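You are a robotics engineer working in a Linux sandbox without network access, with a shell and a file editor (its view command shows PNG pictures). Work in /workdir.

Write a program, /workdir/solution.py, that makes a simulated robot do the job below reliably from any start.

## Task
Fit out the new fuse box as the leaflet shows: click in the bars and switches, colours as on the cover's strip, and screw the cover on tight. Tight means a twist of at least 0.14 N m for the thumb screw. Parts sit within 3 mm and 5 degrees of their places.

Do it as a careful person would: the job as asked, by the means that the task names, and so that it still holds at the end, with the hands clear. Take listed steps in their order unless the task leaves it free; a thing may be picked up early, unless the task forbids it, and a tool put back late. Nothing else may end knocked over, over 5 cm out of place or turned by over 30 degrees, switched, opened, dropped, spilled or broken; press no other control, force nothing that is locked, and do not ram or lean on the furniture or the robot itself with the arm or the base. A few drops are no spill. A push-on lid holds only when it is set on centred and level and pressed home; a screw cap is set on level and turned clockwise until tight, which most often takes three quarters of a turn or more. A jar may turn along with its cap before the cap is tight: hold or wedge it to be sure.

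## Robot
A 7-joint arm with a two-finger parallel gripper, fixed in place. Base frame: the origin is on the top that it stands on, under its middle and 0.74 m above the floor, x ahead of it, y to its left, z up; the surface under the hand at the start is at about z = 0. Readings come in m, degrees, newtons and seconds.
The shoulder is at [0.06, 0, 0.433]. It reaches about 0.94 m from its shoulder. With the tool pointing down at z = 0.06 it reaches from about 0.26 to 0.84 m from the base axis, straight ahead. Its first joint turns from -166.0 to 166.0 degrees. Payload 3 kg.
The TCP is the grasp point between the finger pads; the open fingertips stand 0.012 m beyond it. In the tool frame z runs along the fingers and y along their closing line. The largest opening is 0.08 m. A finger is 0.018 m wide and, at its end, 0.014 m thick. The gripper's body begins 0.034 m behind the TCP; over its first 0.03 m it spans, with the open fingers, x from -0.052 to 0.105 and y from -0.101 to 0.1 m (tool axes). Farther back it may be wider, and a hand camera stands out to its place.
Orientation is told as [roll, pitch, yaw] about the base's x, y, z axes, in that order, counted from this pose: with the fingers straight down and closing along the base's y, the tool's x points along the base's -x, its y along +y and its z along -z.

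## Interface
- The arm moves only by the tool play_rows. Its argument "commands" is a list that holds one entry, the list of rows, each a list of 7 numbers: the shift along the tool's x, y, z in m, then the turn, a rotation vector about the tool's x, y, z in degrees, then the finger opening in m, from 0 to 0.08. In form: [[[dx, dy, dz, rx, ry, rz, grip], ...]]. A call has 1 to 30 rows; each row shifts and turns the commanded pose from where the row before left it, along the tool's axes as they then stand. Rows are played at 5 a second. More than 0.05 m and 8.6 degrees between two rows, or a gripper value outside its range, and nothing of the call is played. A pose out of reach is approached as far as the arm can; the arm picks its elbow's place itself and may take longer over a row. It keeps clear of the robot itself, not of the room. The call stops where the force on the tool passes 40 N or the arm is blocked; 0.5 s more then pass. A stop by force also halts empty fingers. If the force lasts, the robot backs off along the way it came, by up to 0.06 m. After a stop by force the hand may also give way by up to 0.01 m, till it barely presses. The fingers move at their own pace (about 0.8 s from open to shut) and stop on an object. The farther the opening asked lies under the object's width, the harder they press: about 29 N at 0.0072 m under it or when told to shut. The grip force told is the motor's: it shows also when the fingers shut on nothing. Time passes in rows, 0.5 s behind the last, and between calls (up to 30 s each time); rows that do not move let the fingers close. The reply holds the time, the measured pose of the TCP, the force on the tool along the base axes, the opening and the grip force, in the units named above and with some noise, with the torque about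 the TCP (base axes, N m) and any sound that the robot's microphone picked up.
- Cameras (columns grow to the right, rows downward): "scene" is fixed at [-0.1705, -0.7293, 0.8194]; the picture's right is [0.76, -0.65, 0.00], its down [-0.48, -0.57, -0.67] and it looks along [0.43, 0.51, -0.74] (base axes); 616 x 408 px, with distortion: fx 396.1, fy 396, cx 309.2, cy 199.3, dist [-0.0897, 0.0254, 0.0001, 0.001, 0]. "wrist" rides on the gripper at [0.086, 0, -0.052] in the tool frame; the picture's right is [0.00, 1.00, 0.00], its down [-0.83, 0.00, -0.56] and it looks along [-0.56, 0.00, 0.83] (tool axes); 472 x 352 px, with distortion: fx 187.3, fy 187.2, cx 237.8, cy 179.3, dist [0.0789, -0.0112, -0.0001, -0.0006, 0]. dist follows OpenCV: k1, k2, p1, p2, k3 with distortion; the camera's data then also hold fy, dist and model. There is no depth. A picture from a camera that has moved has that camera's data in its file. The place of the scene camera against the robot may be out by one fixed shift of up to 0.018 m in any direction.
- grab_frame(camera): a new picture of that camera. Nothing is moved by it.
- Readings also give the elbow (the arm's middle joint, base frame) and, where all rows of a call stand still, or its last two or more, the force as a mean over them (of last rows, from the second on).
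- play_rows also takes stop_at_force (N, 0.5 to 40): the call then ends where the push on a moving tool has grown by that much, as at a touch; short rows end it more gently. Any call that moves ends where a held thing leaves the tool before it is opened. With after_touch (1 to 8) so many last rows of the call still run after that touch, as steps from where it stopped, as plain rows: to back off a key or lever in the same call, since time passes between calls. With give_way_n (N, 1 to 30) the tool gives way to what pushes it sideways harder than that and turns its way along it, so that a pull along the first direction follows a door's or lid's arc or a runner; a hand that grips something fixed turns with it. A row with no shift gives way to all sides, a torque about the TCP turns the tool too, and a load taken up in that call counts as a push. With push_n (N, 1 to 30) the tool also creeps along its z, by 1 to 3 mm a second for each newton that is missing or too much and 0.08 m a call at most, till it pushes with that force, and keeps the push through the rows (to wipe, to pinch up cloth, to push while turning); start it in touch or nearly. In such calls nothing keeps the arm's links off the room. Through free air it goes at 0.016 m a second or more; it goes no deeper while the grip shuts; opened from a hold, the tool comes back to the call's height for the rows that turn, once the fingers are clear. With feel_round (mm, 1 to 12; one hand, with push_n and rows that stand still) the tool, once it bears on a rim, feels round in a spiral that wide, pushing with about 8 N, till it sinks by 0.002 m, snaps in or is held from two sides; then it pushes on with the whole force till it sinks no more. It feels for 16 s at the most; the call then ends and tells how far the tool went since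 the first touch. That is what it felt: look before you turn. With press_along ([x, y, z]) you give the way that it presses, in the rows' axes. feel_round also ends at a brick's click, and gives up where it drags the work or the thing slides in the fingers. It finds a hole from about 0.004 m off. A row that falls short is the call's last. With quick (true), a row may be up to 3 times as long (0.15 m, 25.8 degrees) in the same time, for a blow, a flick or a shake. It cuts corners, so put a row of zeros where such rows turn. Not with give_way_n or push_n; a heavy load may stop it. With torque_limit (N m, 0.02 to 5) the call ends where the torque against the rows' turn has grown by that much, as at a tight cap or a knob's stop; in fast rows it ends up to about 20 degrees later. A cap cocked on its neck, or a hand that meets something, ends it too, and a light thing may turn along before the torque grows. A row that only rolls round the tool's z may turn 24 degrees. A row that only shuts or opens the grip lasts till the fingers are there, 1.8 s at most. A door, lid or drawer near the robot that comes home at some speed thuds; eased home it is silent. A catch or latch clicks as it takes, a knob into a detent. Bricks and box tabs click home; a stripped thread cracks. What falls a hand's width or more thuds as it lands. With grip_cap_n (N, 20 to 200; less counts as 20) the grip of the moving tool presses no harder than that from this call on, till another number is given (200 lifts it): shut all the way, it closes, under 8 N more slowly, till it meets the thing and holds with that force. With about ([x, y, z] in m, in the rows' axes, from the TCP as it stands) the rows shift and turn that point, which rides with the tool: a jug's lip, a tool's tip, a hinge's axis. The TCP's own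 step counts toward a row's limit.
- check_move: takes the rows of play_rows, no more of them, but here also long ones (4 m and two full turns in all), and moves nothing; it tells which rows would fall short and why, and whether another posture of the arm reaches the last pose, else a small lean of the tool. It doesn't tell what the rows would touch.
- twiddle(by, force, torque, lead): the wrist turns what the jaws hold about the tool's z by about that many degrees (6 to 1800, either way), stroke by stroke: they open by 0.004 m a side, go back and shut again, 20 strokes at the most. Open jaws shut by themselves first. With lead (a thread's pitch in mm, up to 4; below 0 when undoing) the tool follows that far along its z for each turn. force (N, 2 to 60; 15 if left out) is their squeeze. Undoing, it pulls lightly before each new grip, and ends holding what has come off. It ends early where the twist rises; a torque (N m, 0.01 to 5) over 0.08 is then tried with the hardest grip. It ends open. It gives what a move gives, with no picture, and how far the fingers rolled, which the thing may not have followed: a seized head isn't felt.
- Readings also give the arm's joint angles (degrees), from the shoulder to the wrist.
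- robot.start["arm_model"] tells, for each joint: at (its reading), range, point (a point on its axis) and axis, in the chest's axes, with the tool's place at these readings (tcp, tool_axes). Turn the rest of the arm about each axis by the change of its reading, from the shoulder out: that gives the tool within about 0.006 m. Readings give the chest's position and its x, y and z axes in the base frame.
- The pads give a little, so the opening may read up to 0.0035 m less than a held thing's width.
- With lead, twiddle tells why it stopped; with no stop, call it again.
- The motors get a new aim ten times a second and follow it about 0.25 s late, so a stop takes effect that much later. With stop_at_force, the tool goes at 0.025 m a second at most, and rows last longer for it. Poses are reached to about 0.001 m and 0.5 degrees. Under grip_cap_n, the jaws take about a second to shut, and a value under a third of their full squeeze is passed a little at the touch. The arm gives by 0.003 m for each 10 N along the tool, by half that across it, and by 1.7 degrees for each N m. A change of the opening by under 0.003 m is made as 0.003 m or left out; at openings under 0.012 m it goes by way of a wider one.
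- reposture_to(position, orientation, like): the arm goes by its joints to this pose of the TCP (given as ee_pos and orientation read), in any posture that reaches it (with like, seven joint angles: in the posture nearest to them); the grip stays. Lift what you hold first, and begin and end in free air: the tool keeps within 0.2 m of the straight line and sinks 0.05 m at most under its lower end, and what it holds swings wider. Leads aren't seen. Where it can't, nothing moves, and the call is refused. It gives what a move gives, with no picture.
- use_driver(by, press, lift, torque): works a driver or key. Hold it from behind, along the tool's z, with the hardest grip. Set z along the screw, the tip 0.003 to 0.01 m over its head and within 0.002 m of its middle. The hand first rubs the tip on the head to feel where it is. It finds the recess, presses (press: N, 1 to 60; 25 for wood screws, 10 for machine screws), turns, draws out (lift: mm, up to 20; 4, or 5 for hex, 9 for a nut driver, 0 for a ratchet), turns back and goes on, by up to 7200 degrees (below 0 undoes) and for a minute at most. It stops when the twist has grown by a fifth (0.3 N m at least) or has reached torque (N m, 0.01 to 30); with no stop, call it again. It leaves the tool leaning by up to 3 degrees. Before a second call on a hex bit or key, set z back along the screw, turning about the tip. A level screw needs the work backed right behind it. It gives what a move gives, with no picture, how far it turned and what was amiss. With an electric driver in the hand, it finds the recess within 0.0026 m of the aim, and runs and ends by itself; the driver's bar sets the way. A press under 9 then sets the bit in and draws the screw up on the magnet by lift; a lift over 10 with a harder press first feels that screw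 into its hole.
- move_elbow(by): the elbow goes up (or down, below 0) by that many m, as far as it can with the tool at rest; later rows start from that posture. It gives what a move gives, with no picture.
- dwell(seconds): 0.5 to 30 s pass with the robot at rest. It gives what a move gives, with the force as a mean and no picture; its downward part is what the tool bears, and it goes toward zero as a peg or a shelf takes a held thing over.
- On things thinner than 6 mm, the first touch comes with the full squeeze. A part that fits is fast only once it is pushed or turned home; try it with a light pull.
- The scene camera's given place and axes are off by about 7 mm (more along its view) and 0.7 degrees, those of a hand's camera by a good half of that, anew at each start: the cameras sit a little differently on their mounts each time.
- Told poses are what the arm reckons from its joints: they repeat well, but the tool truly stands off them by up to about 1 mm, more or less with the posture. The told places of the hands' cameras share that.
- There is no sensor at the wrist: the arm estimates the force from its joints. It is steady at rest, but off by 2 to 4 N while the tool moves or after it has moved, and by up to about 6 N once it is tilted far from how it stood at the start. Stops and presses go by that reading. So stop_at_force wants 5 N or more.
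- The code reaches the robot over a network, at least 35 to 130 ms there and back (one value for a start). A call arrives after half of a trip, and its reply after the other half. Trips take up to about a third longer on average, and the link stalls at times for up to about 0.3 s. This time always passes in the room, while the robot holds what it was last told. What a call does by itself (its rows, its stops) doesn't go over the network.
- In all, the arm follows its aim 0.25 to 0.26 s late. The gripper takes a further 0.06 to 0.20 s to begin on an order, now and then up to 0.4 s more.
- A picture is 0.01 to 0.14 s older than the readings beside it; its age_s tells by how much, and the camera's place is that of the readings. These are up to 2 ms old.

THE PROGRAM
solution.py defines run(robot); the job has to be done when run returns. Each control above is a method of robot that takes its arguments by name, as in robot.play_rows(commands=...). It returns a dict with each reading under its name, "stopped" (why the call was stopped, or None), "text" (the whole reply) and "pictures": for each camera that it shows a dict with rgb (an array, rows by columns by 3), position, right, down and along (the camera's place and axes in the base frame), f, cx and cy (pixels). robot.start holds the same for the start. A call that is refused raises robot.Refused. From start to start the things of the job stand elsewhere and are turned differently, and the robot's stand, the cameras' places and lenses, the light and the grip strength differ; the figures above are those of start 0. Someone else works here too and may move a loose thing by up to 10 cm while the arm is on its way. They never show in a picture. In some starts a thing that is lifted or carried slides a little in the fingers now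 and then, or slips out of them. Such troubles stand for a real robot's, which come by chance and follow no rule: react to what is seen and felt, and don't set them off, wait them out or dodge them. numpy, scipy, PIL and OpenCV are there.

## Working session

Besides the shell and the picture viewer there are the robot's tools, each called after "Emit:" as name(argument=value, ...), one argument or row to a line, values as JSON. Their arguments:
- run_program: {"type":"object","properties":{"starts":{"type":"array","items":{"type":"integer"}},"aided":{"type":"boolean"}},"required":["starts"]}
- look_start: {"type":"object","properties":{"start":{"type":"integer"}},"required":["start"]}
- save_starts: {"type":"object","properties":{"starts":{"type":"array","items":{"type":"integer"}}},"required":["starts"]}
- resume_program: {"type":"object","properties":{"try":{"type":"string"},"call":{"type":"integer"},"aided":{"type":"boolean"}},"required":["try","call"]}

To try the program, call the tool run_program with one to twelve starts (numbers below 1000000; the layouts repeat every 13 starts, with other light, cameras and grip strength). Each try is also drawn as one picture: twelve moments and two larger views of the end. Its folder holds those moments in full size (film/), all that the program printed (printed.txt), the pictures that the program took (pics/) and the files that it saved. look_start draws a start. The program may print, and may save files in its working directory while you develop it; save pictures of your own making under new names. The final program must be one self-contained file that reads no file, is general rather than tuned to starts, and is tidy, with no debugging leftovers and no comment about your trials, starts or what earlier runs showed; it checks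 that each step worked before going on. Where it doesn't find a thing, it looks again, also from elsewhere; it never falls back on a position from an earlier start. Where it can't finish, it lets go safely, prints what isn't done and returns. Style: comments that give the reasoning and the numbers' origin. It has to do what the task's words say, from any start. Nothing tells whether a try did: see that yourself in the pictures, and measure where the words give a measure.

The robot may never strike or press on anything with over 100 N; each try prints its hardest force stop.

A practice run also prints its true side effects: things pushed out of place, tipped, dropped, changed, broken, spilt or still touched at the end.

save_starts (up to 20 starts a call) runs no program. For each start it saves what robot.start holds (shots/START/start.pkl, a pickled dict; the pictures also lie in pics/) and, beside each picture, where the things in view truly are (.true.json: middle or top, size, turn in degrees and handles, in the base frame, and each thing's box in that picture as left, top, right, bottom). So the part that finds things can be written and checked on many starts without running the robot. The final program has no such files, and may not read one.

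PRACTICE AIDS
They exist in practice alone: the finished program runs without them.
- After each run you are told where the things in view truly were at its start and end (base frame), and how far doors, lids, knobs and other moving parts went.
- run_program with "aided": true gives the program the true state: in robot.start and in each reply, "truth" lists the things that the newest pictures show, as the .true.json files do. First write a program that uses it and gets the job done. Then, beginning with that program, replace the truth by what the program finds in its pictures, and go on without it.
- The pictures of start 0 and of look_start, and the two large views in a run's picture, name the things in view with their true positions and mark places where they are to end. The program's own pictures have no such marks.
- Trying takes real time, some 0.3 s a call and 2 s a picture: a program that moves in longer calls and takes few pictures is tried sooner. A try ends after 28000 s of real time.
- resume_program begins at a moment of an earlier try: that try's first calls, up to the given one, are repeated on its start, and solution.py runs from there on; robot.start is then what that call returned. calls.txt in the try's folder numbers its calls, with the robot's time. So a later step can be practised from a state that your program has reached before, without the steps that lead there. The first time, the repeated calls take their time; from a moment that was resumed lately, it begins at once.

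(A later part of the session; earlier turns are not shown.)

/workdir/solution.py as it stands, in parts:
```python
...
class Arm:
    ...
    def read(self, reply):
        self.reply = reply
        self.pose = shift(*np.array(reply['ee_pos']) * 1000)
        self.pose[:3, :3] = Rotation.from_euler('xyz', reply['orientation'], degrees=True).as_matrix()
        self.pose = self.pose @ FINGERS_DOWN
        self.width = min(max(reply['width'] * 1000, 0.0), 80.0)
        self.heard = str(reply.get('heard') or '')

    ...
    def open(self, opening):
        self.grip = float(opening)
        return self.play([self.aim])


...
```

View /workdir/runs/045_start98/film.png

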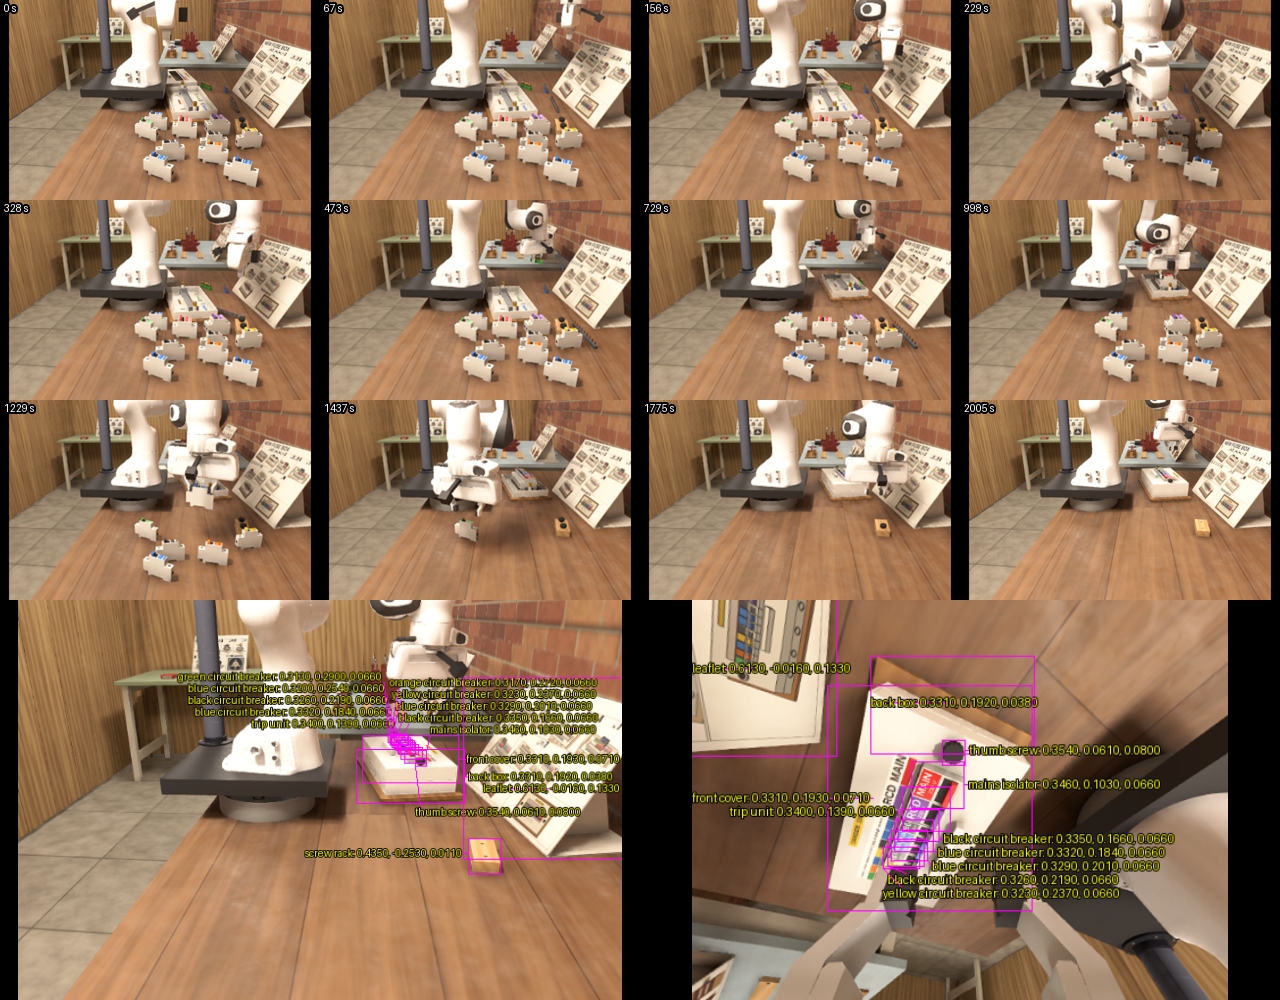

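```bash
cd /workdir; for s in 98 99 100 101; do echo "== $s"; cat runs/045_start$s/printed.txt | tail -15; done; ls runs/045_start98; ls runs/045_start98/pics | tail -14; tail -30 runs/045_start98/calls.txt | cut -c1-220
```

```text
== 98
== 99
== 100
== 101
calls.txt
film
film.png
pics
printed.txt
solution.py
905_wrist.json
905_wrist.png
908_wrist.json
908_wrist.png
917_wrist.json
917_wrist.png
968_wrist.json
968_wrist.png
976_wrist.json
976_wrist.png
979_wrist.json
979_wrist.png
988_wrist.json
988_wrist.png
945 1870.0 s play_rows
946 1879.3 s play_rows
947 1880.1 s play_rows
948 1889.8 s play_rows
949 1890.6 s play_rows
950 1899.9 s play_rows
951 1900.7 s play_rows
952 1907.0 s twiddle
953 1909.2 s play_rows
954 1915.6 s twiddle
955 1917.7 s play_rows
956 1924.2 s twiddle
957 1926.3 s play_rows
958 1932.4 s twiddle
959 1934.6 s play_rows
960 1940.9 s twiddle
961 1943.1 s play_rows
962 1949.5 s twiddle
963 1951.6 s play_rows
964 1958.0 s twiddle
965 1960.1 s play_rows
966 1966.5 s twiddle
967 1968.6 s play_rows
968 1975.0 s twiddle
969 1977.4 s play_rows
970 1989.2 s twiddle
971 1990.0 s play_rows
972 2001.6 s twiddle
973 2002.8 s play_rows
974 2004.7 s play_rows
```

```bash
cd /workdir; cat dev/cs.py; ls runs/045_start98/film
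```

```text
"""cs.py RUN n1 n2 ... -> v/a.png contact sheet of pics"""
import sys,cv2,numpy as np,json
run=sys.argv[1];ims=[]
for n in sys.argv[2:]:
    im=cv2.imread(f'/workdir/runs/{run}/pics/{int(n):03d}_wrist.png');j=json.load(open(f'/workdir/runs/{run}/pics/{int(n):03d}_wrist.json'))
    cv2.putText(im,f"{n} {[round(v*1000) for v in j['position']]}",(4,16),0,.5,(0,255,255),1);ims.append(im)
c=3
while len(ims)%c: ims.append(ims[0]*0)
cv2.imwrite('/workdir/v/a.png',np.vstack([np.hstack(ims[i:i+c]) for i in range(0,len(ims),c)]))
00_0s.png
01_67s.png
02_156s.png
03_229s.png
04_328s.png
05_473s.png
06_729s.png
07_998s.png
08_1229s.png
09_1437s.png
10_1775s.png
11_2005s.png
```

```bash
cd /workdir; ls runs/045_start98/pics | grep png | tail -14; N=$(ls runs/045_start98/pics | grep wrist.png | tail -9 | cut -d_ -f1 | tr '\n' ' '); echo $N; python dev/cs.py 045_start98 $N; grep -n "def drive_screw\|def tighten\|def .*screw" solution.py
```

```text
847_wrist.png
853_wrist.png
864_wrist.png
869_wrist.png
878_wrist.png
881_wrist.png
896_wrist.png
905_wrist.png
908_wrist.png
917_wrist.png
968_wrist.png
976_wrist.png
979_wrist.png
988_wrist.png
881 896 905 908 917 968 976 979 988
309:def screw_shape():
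2133:    def screw_tool(self, x):
2139:    def fit_screw(self, x):
2162:    def tighten(self, x):
```

View /workdir/v/a.png

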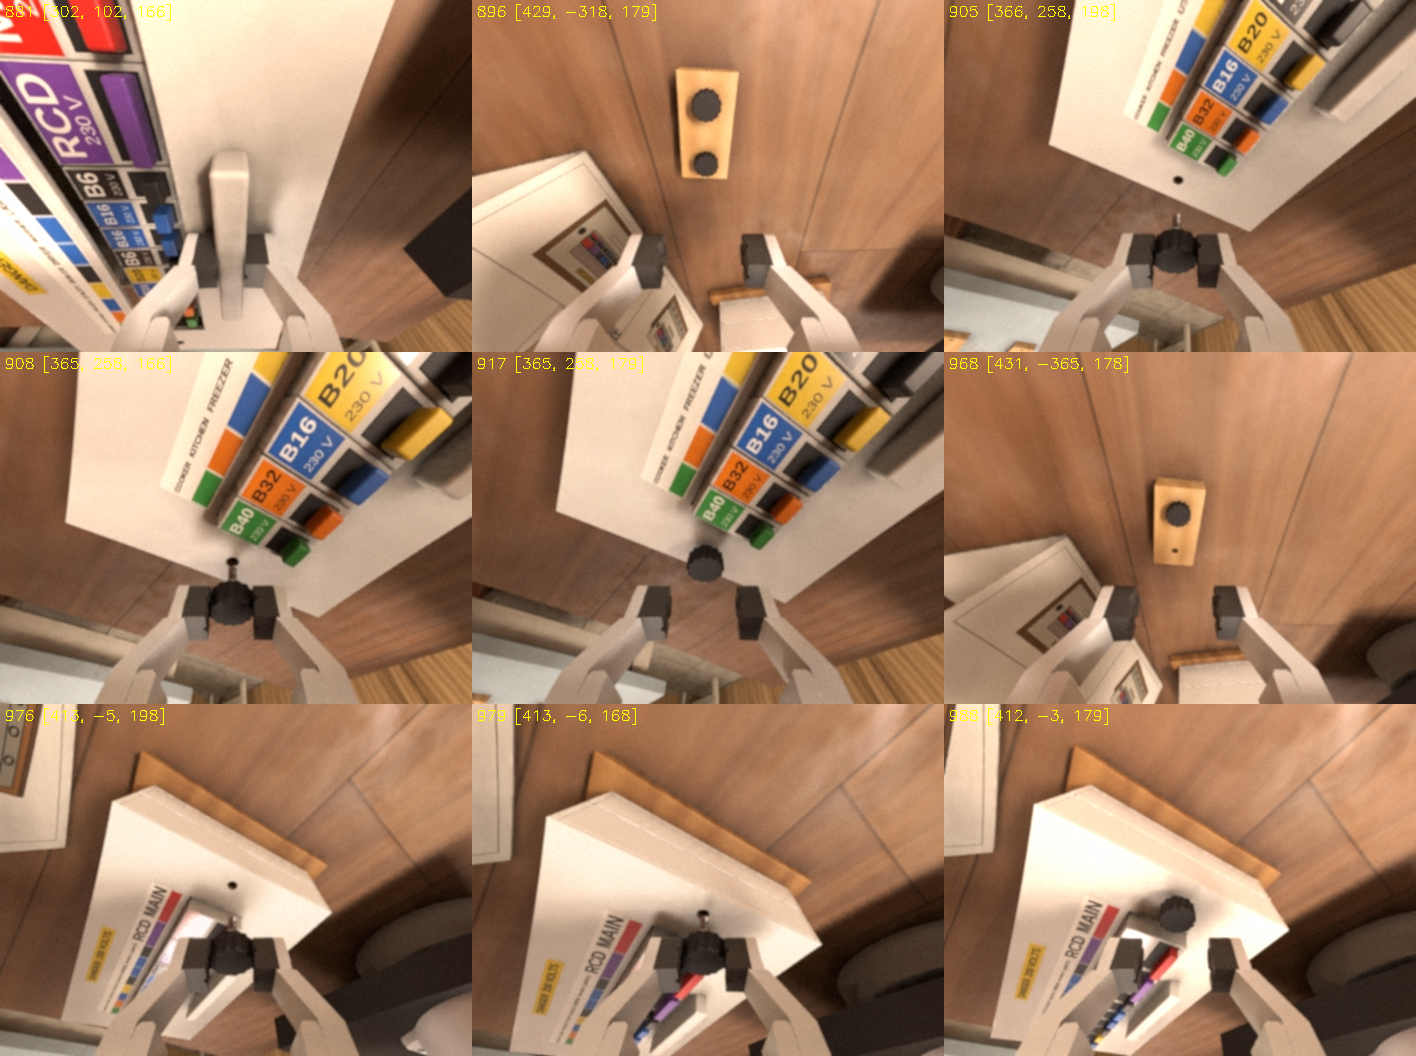

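```bash
cd /workdir; sed -n 2125,2214p solution.py; echo; for s in 98 99 100 101; do echo "== $s: $(grep -c twiddle runs/045_start$s/calls.txt) twiddles; printed bytes: $(wc -c < runs/045_start$s/printed.txt)"; cmp runs/045_start$s/solution.py solution.py && echo "same program"; done; sed -n '900,944p' runs/045_start98/calls.txt | tr '\n' ';' | cut -c1-1500
```

```text
            self.move(self.tool_for(seat, x, y, 19))
            self.arm.settle(self.tool_for(seat, x, y, 19))
            self.feel_to(self.tool_for(seat, x, y, -1))
            if self.held.pose[2, 3] < RIM + 3:
                self.leave(seat)
                return True
        raise Trouble('the cover does not go down')

    def screw_tool(self, x):
        """Where in the box each stroke on a screw begins. The fingers clear the switches only within 30 degrees of its y axis."""
        box = self.bench.box.pose
        yaw = max((0, 180), key=lambda yaw: min(ease(box @ tool_pose(x, 0, z, yaw + end)) for end in (-30, 30) for z in (KNOB_Z, 150)))
        return tool_pose(x, 0, KNOB_Z, yaw + 30)

    def fit_screw(self, x):
        bench, seat = self.bench, shift(x, 0, SCREW_REST)
        if not self.fetch(bench.named(SCREW), seat):
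            return False

        def merit(seat):
            placed = self.held.at(bench.box.pose @ seat)
            return (min(leeway(placed, self.grip._replace(opening=FITTING[SCREW][2]), [bench.box, *bench.tall]), 10)
                    - abs(to_polar(self.tool_for(seat))[5] - to_polar(bench.box.pose @ self.screw_tool(x))[5]) / 100)

        seat = max((seat @ turn(z=yaw) for yaw in range(0, 360, 15)), key=merit)
        for _ in range(3):
            self.bring(seat, 0, 15)
            self.move(self.tool_for(seat, z=13))
            self.arm.settle(self.tool_for(seat, z=13))
            self.arm.press(5, feel_round=3)
            self.check_hold()
            # The tip goes 10 mm down through the cover before it meets the thread.
            if self.held.pose[2, 3] < SCREW_REST + 4:
                self.leave(seat)
                return True
        raise Trouble('the screw does not go into its hole')

    def tighten(self, x):
        arm, box, start = self.arm, self.bench.box, self.screw_tool(x)
        if not self.travel(raised(box.pose @ start, 32), 32):
            raise Trouble('the screw is out of reach')
        box.lost = not self.bench.refresh(box, [self.photo()])
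        if box.lost or not (self.move(raised(box.pose @ start, 32)) and self.feel_to(box.pose @ start)):
            return False
        # Six turns of 0.8 mm bring a screw home. Most of that needs no feel, and plain rows are quicker.
        while self.strokes[x] < 27:
            self.strokes[x] += 3
            arm.spin(60, 3)
            arm.go(box.pose @ start)
        tight = slipped = 0
        for _ in range(40):
            # The fingers slip at about 0.22 N m, weak ones sooner; then less is asked.
            arm.twiddle(by=60, force=40, torque=TIGHT[slipped > 1], lead=.8)
            if arm.width < 27:
                raise Trouble('the screw is not between the fingers')
            reached = 'torque asked' in str(arm.reply['stopped'])
            tight, slipped = tight + reached, slipped + (not reached and arm.reply.get('strokes', 1) > 1)
            # The arm's estimate of the twist is rough, so it has to show twice.
            if tight > 1:
                return True
            arm.go(box.pose @ start)
        raise Trouble('the screw does not get tight')

    def steps(self):
        yield 'finding the kit', self.survey
        yield 'reading the cover', self.read_cover
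        yield 'bringing the box within reach', self.place_box
        for name in BAR_SEATS:
            yield f'the {name}', functools.partial(self.fit_bar, name)
        # The leaflet has the wide switches first, then the row from their end on.
        for slot in sorted(self.slots, key=lambda slot: (-slot[1], -slot[2])):
            yield f'the {slot[0]} switch', functools.partial(self.fit_switch, slot)
        yield 'the cover', self.fit_cover
        for x in (-POST_X, POST_X):
            yield 'a thumb screw', functools.partial(self.fit_screw, x)
            yield 'tightening a thumb screw', functools.partial(self.tighten, x)


def run(robot):
    job = Job(robot)
    try:
        for step, action in job.steps():
            job.persist(action)
    except Stuck as trouble:
        print(f'Not done: {step} and all after it, because {trouble}.')
    finally:
        # However it has gone, the hand ends empty and well clear of the work.
        with contextlib.suppress(Trouble, robot.Refused):
            job.let_go()
            job.rise(2 * CLEAR_Z)

== 98: 22 twiddles; printed bytes: 0
same program
== 99: 20 twiddles; printed bytes: 0
same program
== 100: 20 twiddles; printed bytes: 0
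same program
== 101: 20 twiddles; printed bytes: 0
same program
900 1739.5 s twiddle;901 1741.6 s play_rows;902 1753.7 s twiddle;903 1754.6 s play_rows;904 1766.7 s twiddle;905 1767.6 s play_rows;906 1769.8 s play_rows;907 1771.3 s reposture_to;908 1774.7 s play_rows;909 1774.7 s check_move;910 1776.0 s play_rows;911 1776.1 s grab_frame;912 1776.9 s play_rows;913 1781.8 s play_rows;914 1783.0 s play_rows;915 1784.6 s play_rows;916 1787.8 s play_rows;917 1787.8 s check_move;918 1789.3 s play_rows;919 1789.4 s grab_frame;920 1792.1 s play_rows;921 1794.3 s play_rows;922 1794.3 s grab_frame;923 1797.8 s play_rows;924 1798.5 s play_rows;925 1803.9 s play_rows;926 1805.4 s play_rows;927 1806.3 s play_rows;928 1807.1 s play_rows;929 1807.2 s check_move;930 1808.7 s play_rows;931 1808.8 s grab_frame;932 1811.2 s play_rows;933 1813.3 s play_rows;934 1822.1 s play_rows;935 1822.8 s play_rows;936 1831.6 s play_rows;937 1832.3 s play_rows;938 1840.9 s play_rows;939 1841.7 s play_rows;940 1850.6 s play_rows;941 1851.3 s play_rows;942 1859.9 s play_rows;943 1860.6 s play_rows;944 1869.2 s play_rows;
```

```bash
cd /workdir; grep -n -i -E "open\(|imread|imwrite|np\.load|np\.save|pickle|truth|debug|trial|start [0-9]|earlier run|practice|TODO|XXX" solution.py | head -20; echo ---; grep -n "print(" solution.py; echo ---; grep -n "^import\|^from" solution.py; python -c "import ast;ast.parse(open('solution.py').read());print('parses')"; python -m pyflakes solution.py 2>/dev/null | head; sed -n 1,40p solution.py
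```

```text
857:    def open(self, opening):
1766:        if not (self.feel_to(tool) and arm.open(0) and self.holds(grip)):
1767:            arm.open(grip.opening)
1802:        self.arm.open(opening)
---
2209:        print(f'Not done: {step} and all after it, because {trouble}.')
---
16:import collections
17:import contextlib
18:import functools
19:import itertools
20:import math
22:import cv2
23:import numpy as np
24:from scipy.optimize import linear_sum_assignment
25:from scipy.spatial.transform import Rotation
parses
"""Fit out the fuse box as its leaflet shows: three bars, ten switches, the cover and two thumb screws.

Seeing. Each part of the kit has a small solid model. The wrist camera's pictures are searched for these models,
whose edges are then fitted to the pictures' edges. The same fit corrects the camera's place on the hand.
The order of the switches is read from the strip on the cover.

Moving. Grips and ways are checked against the models of the parts, the hand and the robot's stand. Where the
box or a part lies too near the base for the hand, it is first slid or carried to a better place.

Checking. A part is looked at just before it is gripped, and again in the fingers over the box. It has to click,
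or to sink to its height, before the next one is begun. A part that has been moved or has slipped is searched
for, stood up if need be, and fitted anew.

Lengths are in mm and angles in degrees; only the class Arm speaks the robot's own units.
"""
import collections
import contextlib
import functools
import itertools
import math

import cv2
import numpy as np
from scipy.optimize import linear_sum_assignment
from scipy.spatial.transform import Rotation


# ------------------------------------------------------------------ poses (4 x 4, mm)

def shift(x=0.0, y=0.0, z=0.0):
    pose = np.eye(4)
    pose[:3, 3] = x, y, z
    return pose


def turn(x=0.0, y=0.0, z=0.0):
    """The turn by a rotation vector in degrees."""
    pose = np.eye(4)
    pose[:3, :3] = cv2.Rodrigues(np.radians([x, y, z]).astype(float))[0]
    return pose
```

View /workdir/runs/045_start100/film.png

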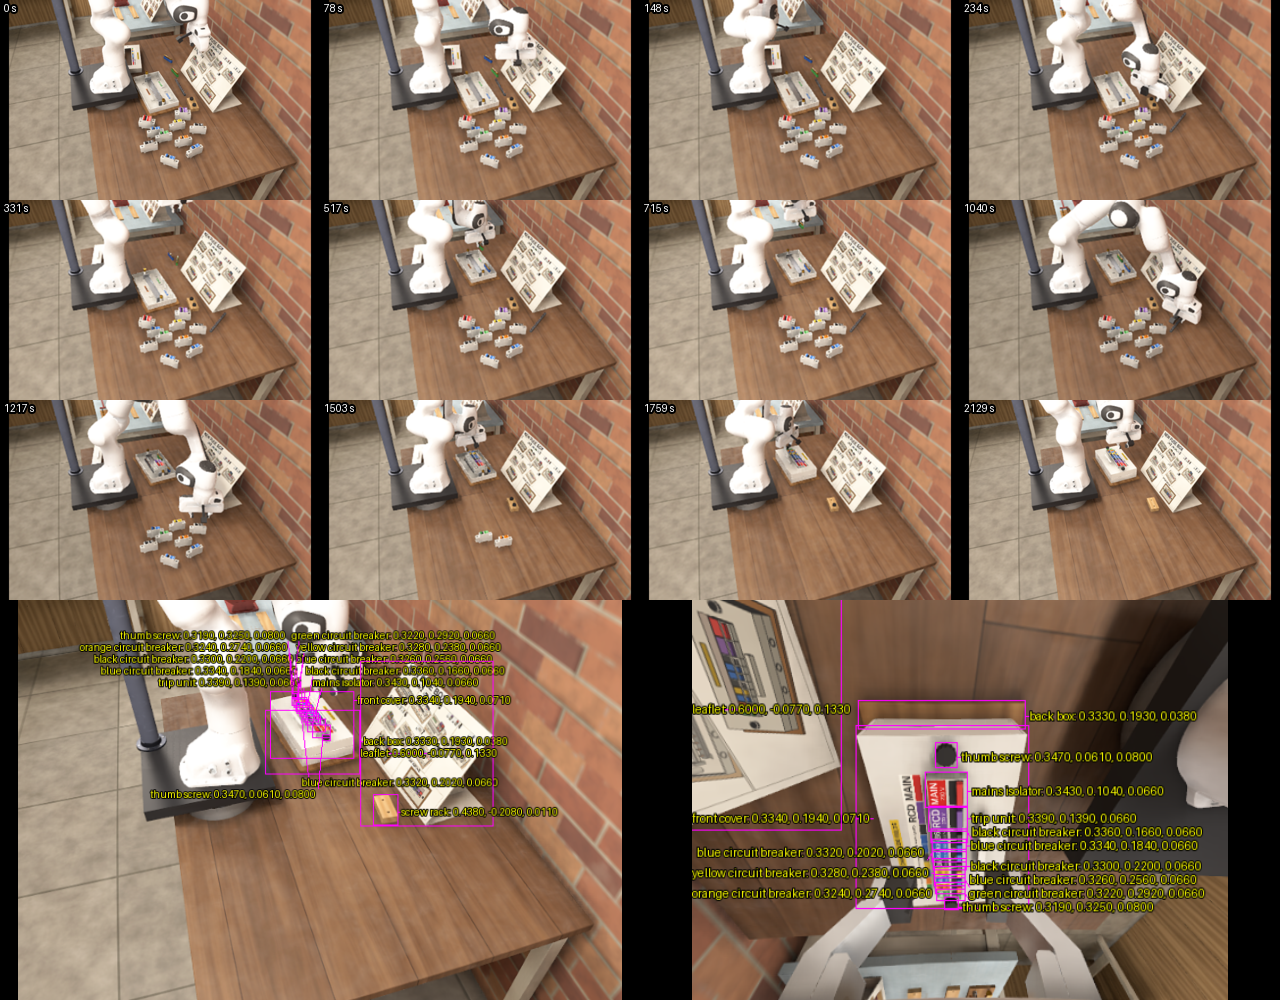

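View /workdir/runs/045_start101/film.png

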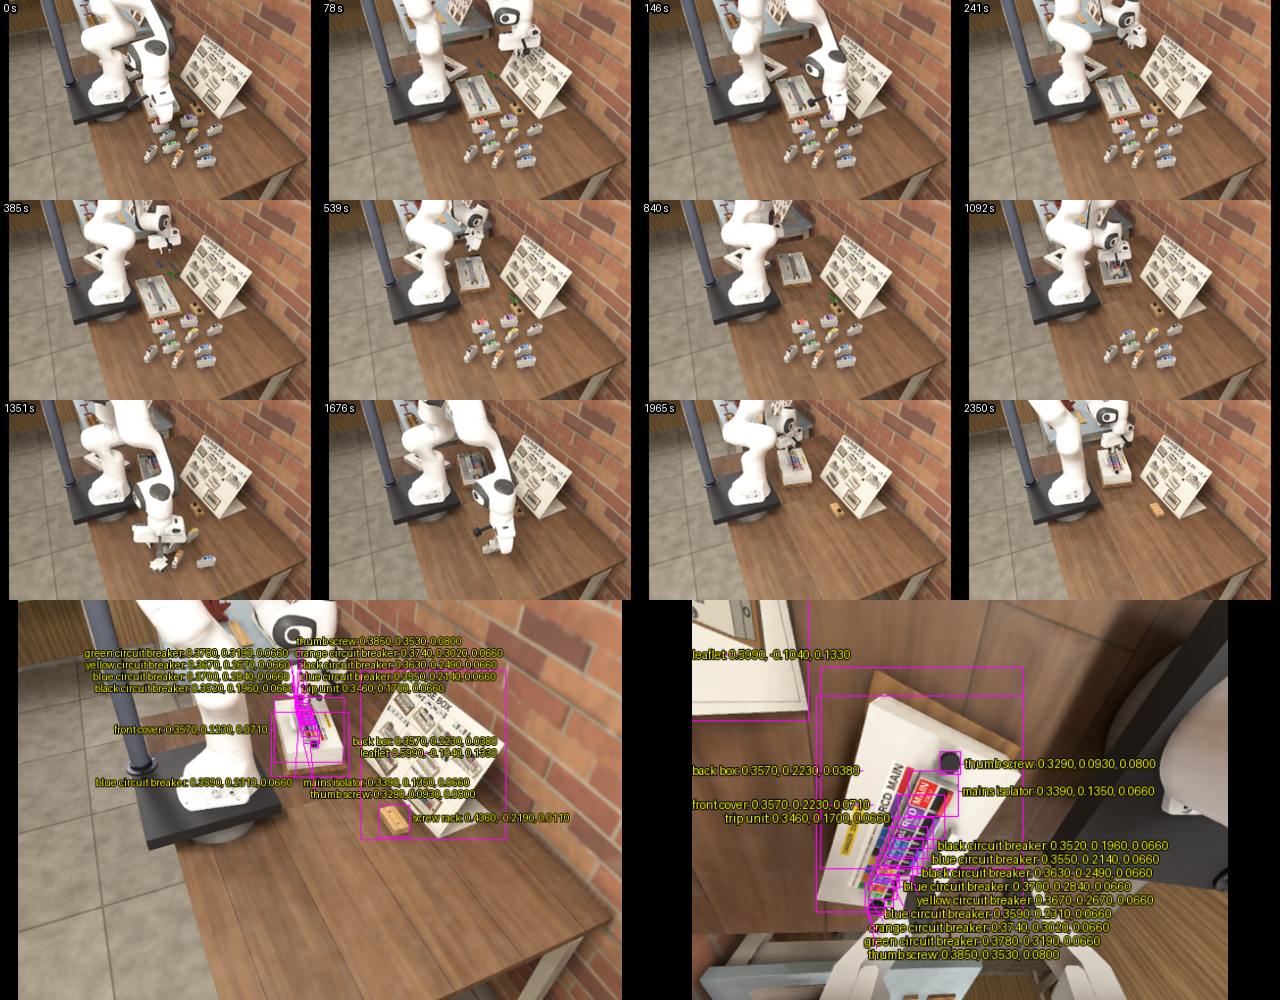

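```bash
cd /workdir; for d in runs/044_start9[2-7] runs/045_start98 runs/045_start99 runs/045_start100 runs/045_start101; do echo "$d calls=$(wc -l < $d/calls.txt) frames=$(grep -c grab_frame $d/calls.txt) end=$(tail -1 $d/calls.txt)"; done; grep -v -E "^[0-9]+ [0-9.]+ s [a-z_]+$" runs/045_start100/calls.txt | head; ls dev
```

```text
runs/044_start92 calls=786 frames=100 end=786 1606.0 s play_rows
runs/044_start93 calls=729 frames=93 end=729 1513.0 s play_rows
runs/044_start94 calls=985 frames=132 end=985 2059.0 s play_rows
runs/044_start95 calls=808 frames=102 end=808 1638.8 s play_rows
runs/044_start96 calls=844 frames=112 end=844 1655.1 s play_rows
runs/044_start97 calls=706 frames=95 end=706 1432.8 s play_rows
runs/045_start98 calls=974 frames=134 end=974 2004.7 s play_rows
runs/045_start99 calls=821 frames=101 end=821 1732.0 s play_rows
runs/045_start100 calls=1066 frames=159 end=1066 2129.3 s play_rows
runs/045_start101 calls=1123 frames=145 end=1123 2349.5 s play_rows
base.py
boxpar.pkl
c1.py
c2.py
c3.py
cases.py
cs.py
drops.py
e1.py
e2.py
e3.py
e4.py
e5.py
e6.py
e7.py
e8.py
e9.py
e_.py
ed.py
fits010.pkl
fix11.npy
h11.npy
h11b.npy
hook.py
ideal.py
kin.py
leaf.pkl
leaf0.npy
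leaf1.npy
leaf10.npy
leaf11.npy
leaf12.npy
leaf2.npy
leaf3.npy
leaf4.npy
leaf5.npy
leaf6.npy
leaf7.npy
leaf8.npy
leaf9.npy
lg
lh
lib.py
lq
map.py
mk.py
mov.py
ov.py
sheet.py
slid.py
t1.py
t10.py
t11.py
t12.py
t13.py
t14.py
t15.py
t16.py
t17.py
t18.py
t19.py
t2.py
t20.py
t21.py
t22.py
t23.py
t24.py
t3.py
t30.py
t31.py
t32.py
t33.py
t34.py
t4.py
t40.py
t41.py
t42.py
t43.py
t44.py
t45.py
t46.py
t47.py
t5.py
t50.py
t51.py
t52.py
t53.py
t54.py
t55.py
t56.py
t57.py
t58.py
t59.py
t6.py
t60.py
t61.py
t62.py
t63.py
t64.py
t65.py
t66.py
t67.py
t68.py
t69.py
t7.py
t70.py
t71.py
t8.py
t9.py
vis0.py
x1.py
x_sits.py
```

```bash
cd /workdir; ls runs/045_start101/film; python - <<'E'
import cv2,glob,numpy as np
fs=sorted(glob.glob('runs/045_start101/film/*.png'))[7:10]
ims=[]
for f in fs:
    im=cv2.imread(f);h,w=im.shape[:2]
    c=im[int(h*.5):int(h*.95),int(w*.35):int(w*.8)]
    c=cv2.resize(c,None,fx=2,fy=2,interpolation=cv2.INTER_CUBIC)
    cv2.putText(c,f.split('/')[-1],(5,20),0,.6,(0,255,255),2);ims.append(c)
cv2.imwrite('v/b.png',np.hstack(ims))
rows=[]
for d in ['044_start92','044_start93','044_start94','044_start95','044_start97','045_start99']:
    fs=sorted(glob.glob(f'runs/{d}/film/*.png'))[4:11]
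    r=[]
    for f in fs:
        im=cv2.resize(cv2.imread(f),(280,186));cv2.putText(im,d[-2:]+' '+f.split('/')[-1][3:-4],(3,14),0,.45,(0,255,255),1);r.append(im)
    rows.append(np.hstack(r))
cv2.imwrite('v/c.png',np.vstack(rows))
E
```

```text
00_0s.png
01_78s.png
02_146s.png
03_241s.png
04_385s.png
05_539s.png
06_840s.png
07_1092s.png
08_1351s.png
09_1676s.png
10_1965s.png
11_2350s.png
```

View /workdir/v/b.png

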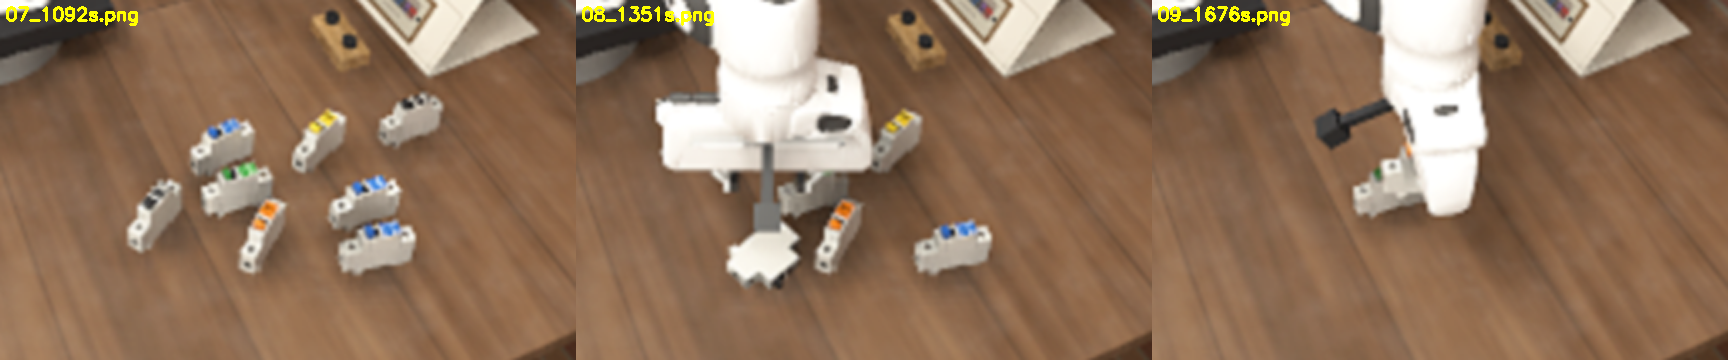

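View /workdir/v/c.png

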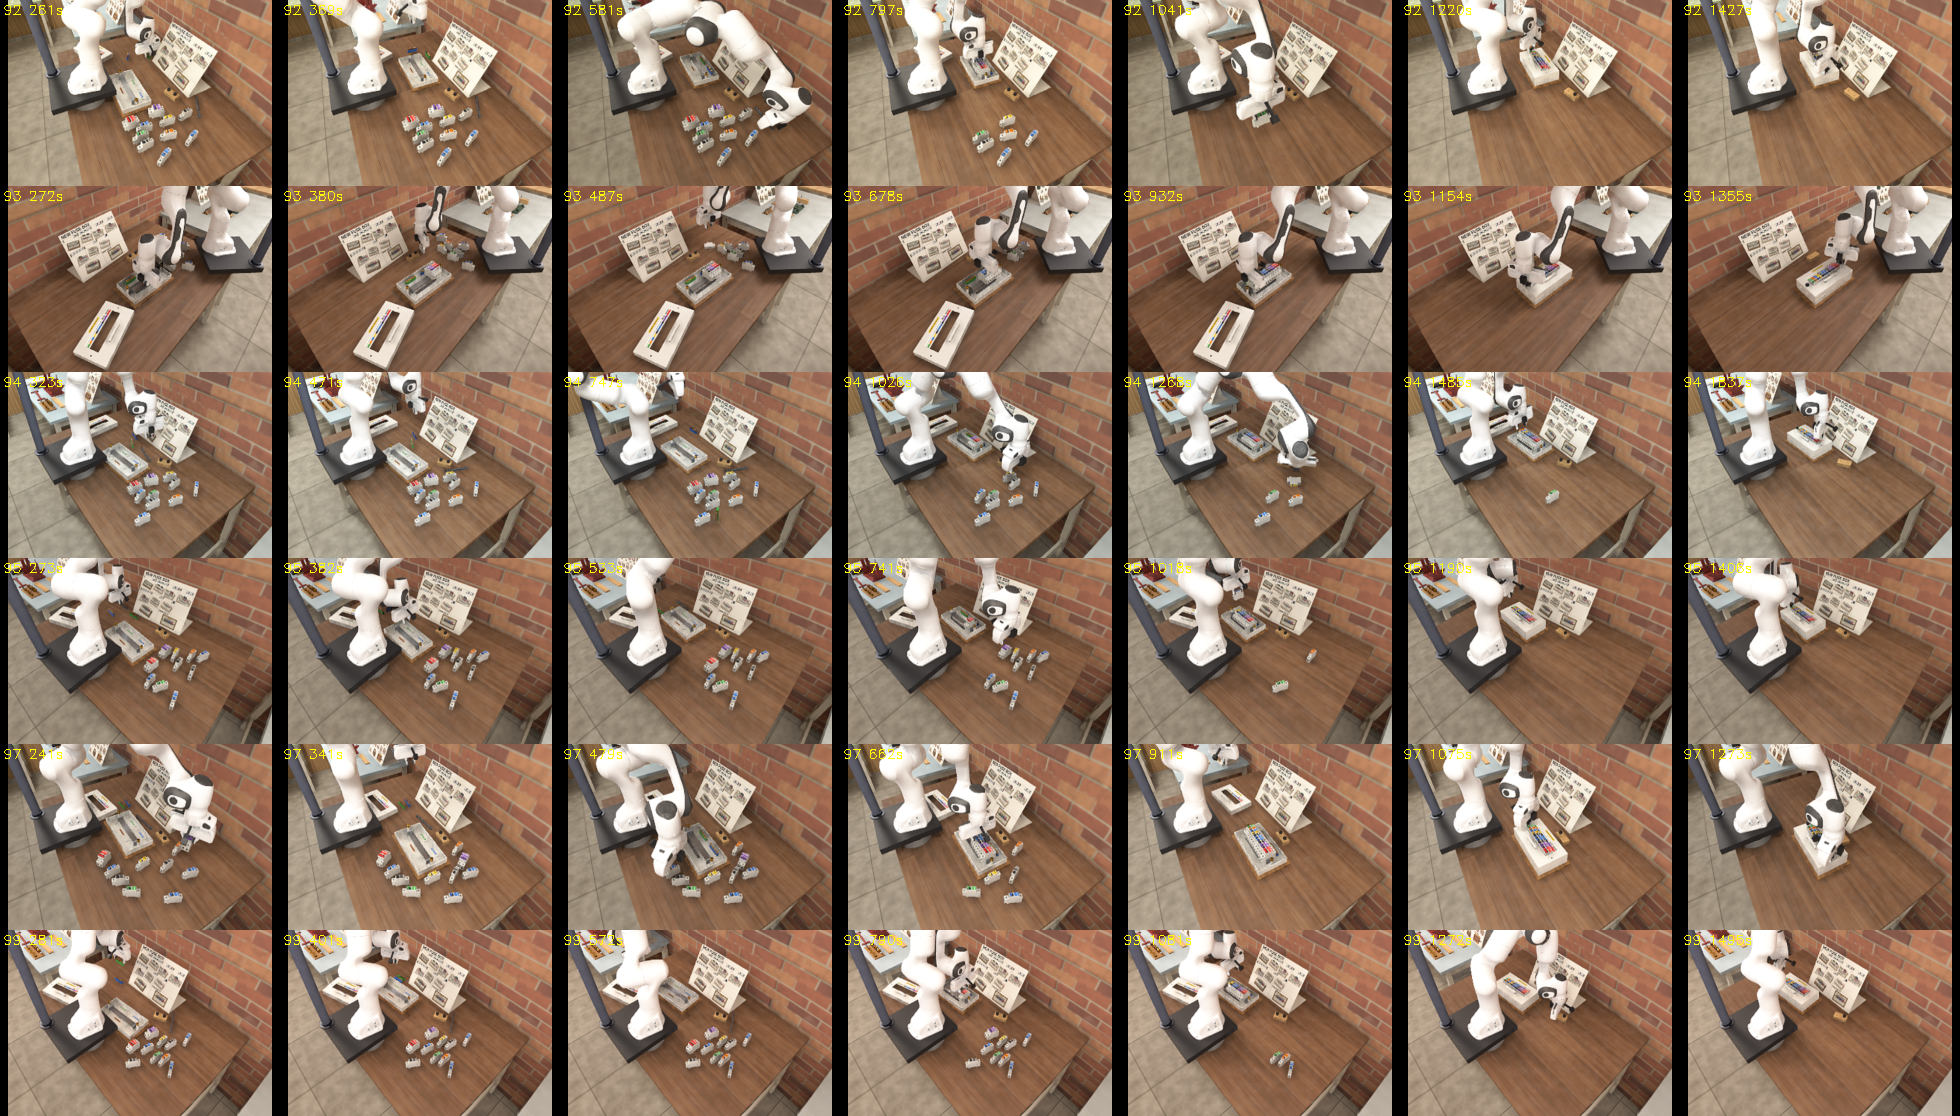

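```bash
cd /workdir; cmp solution.py src_045/final_solution.txt && echo same
```

```text
same
```

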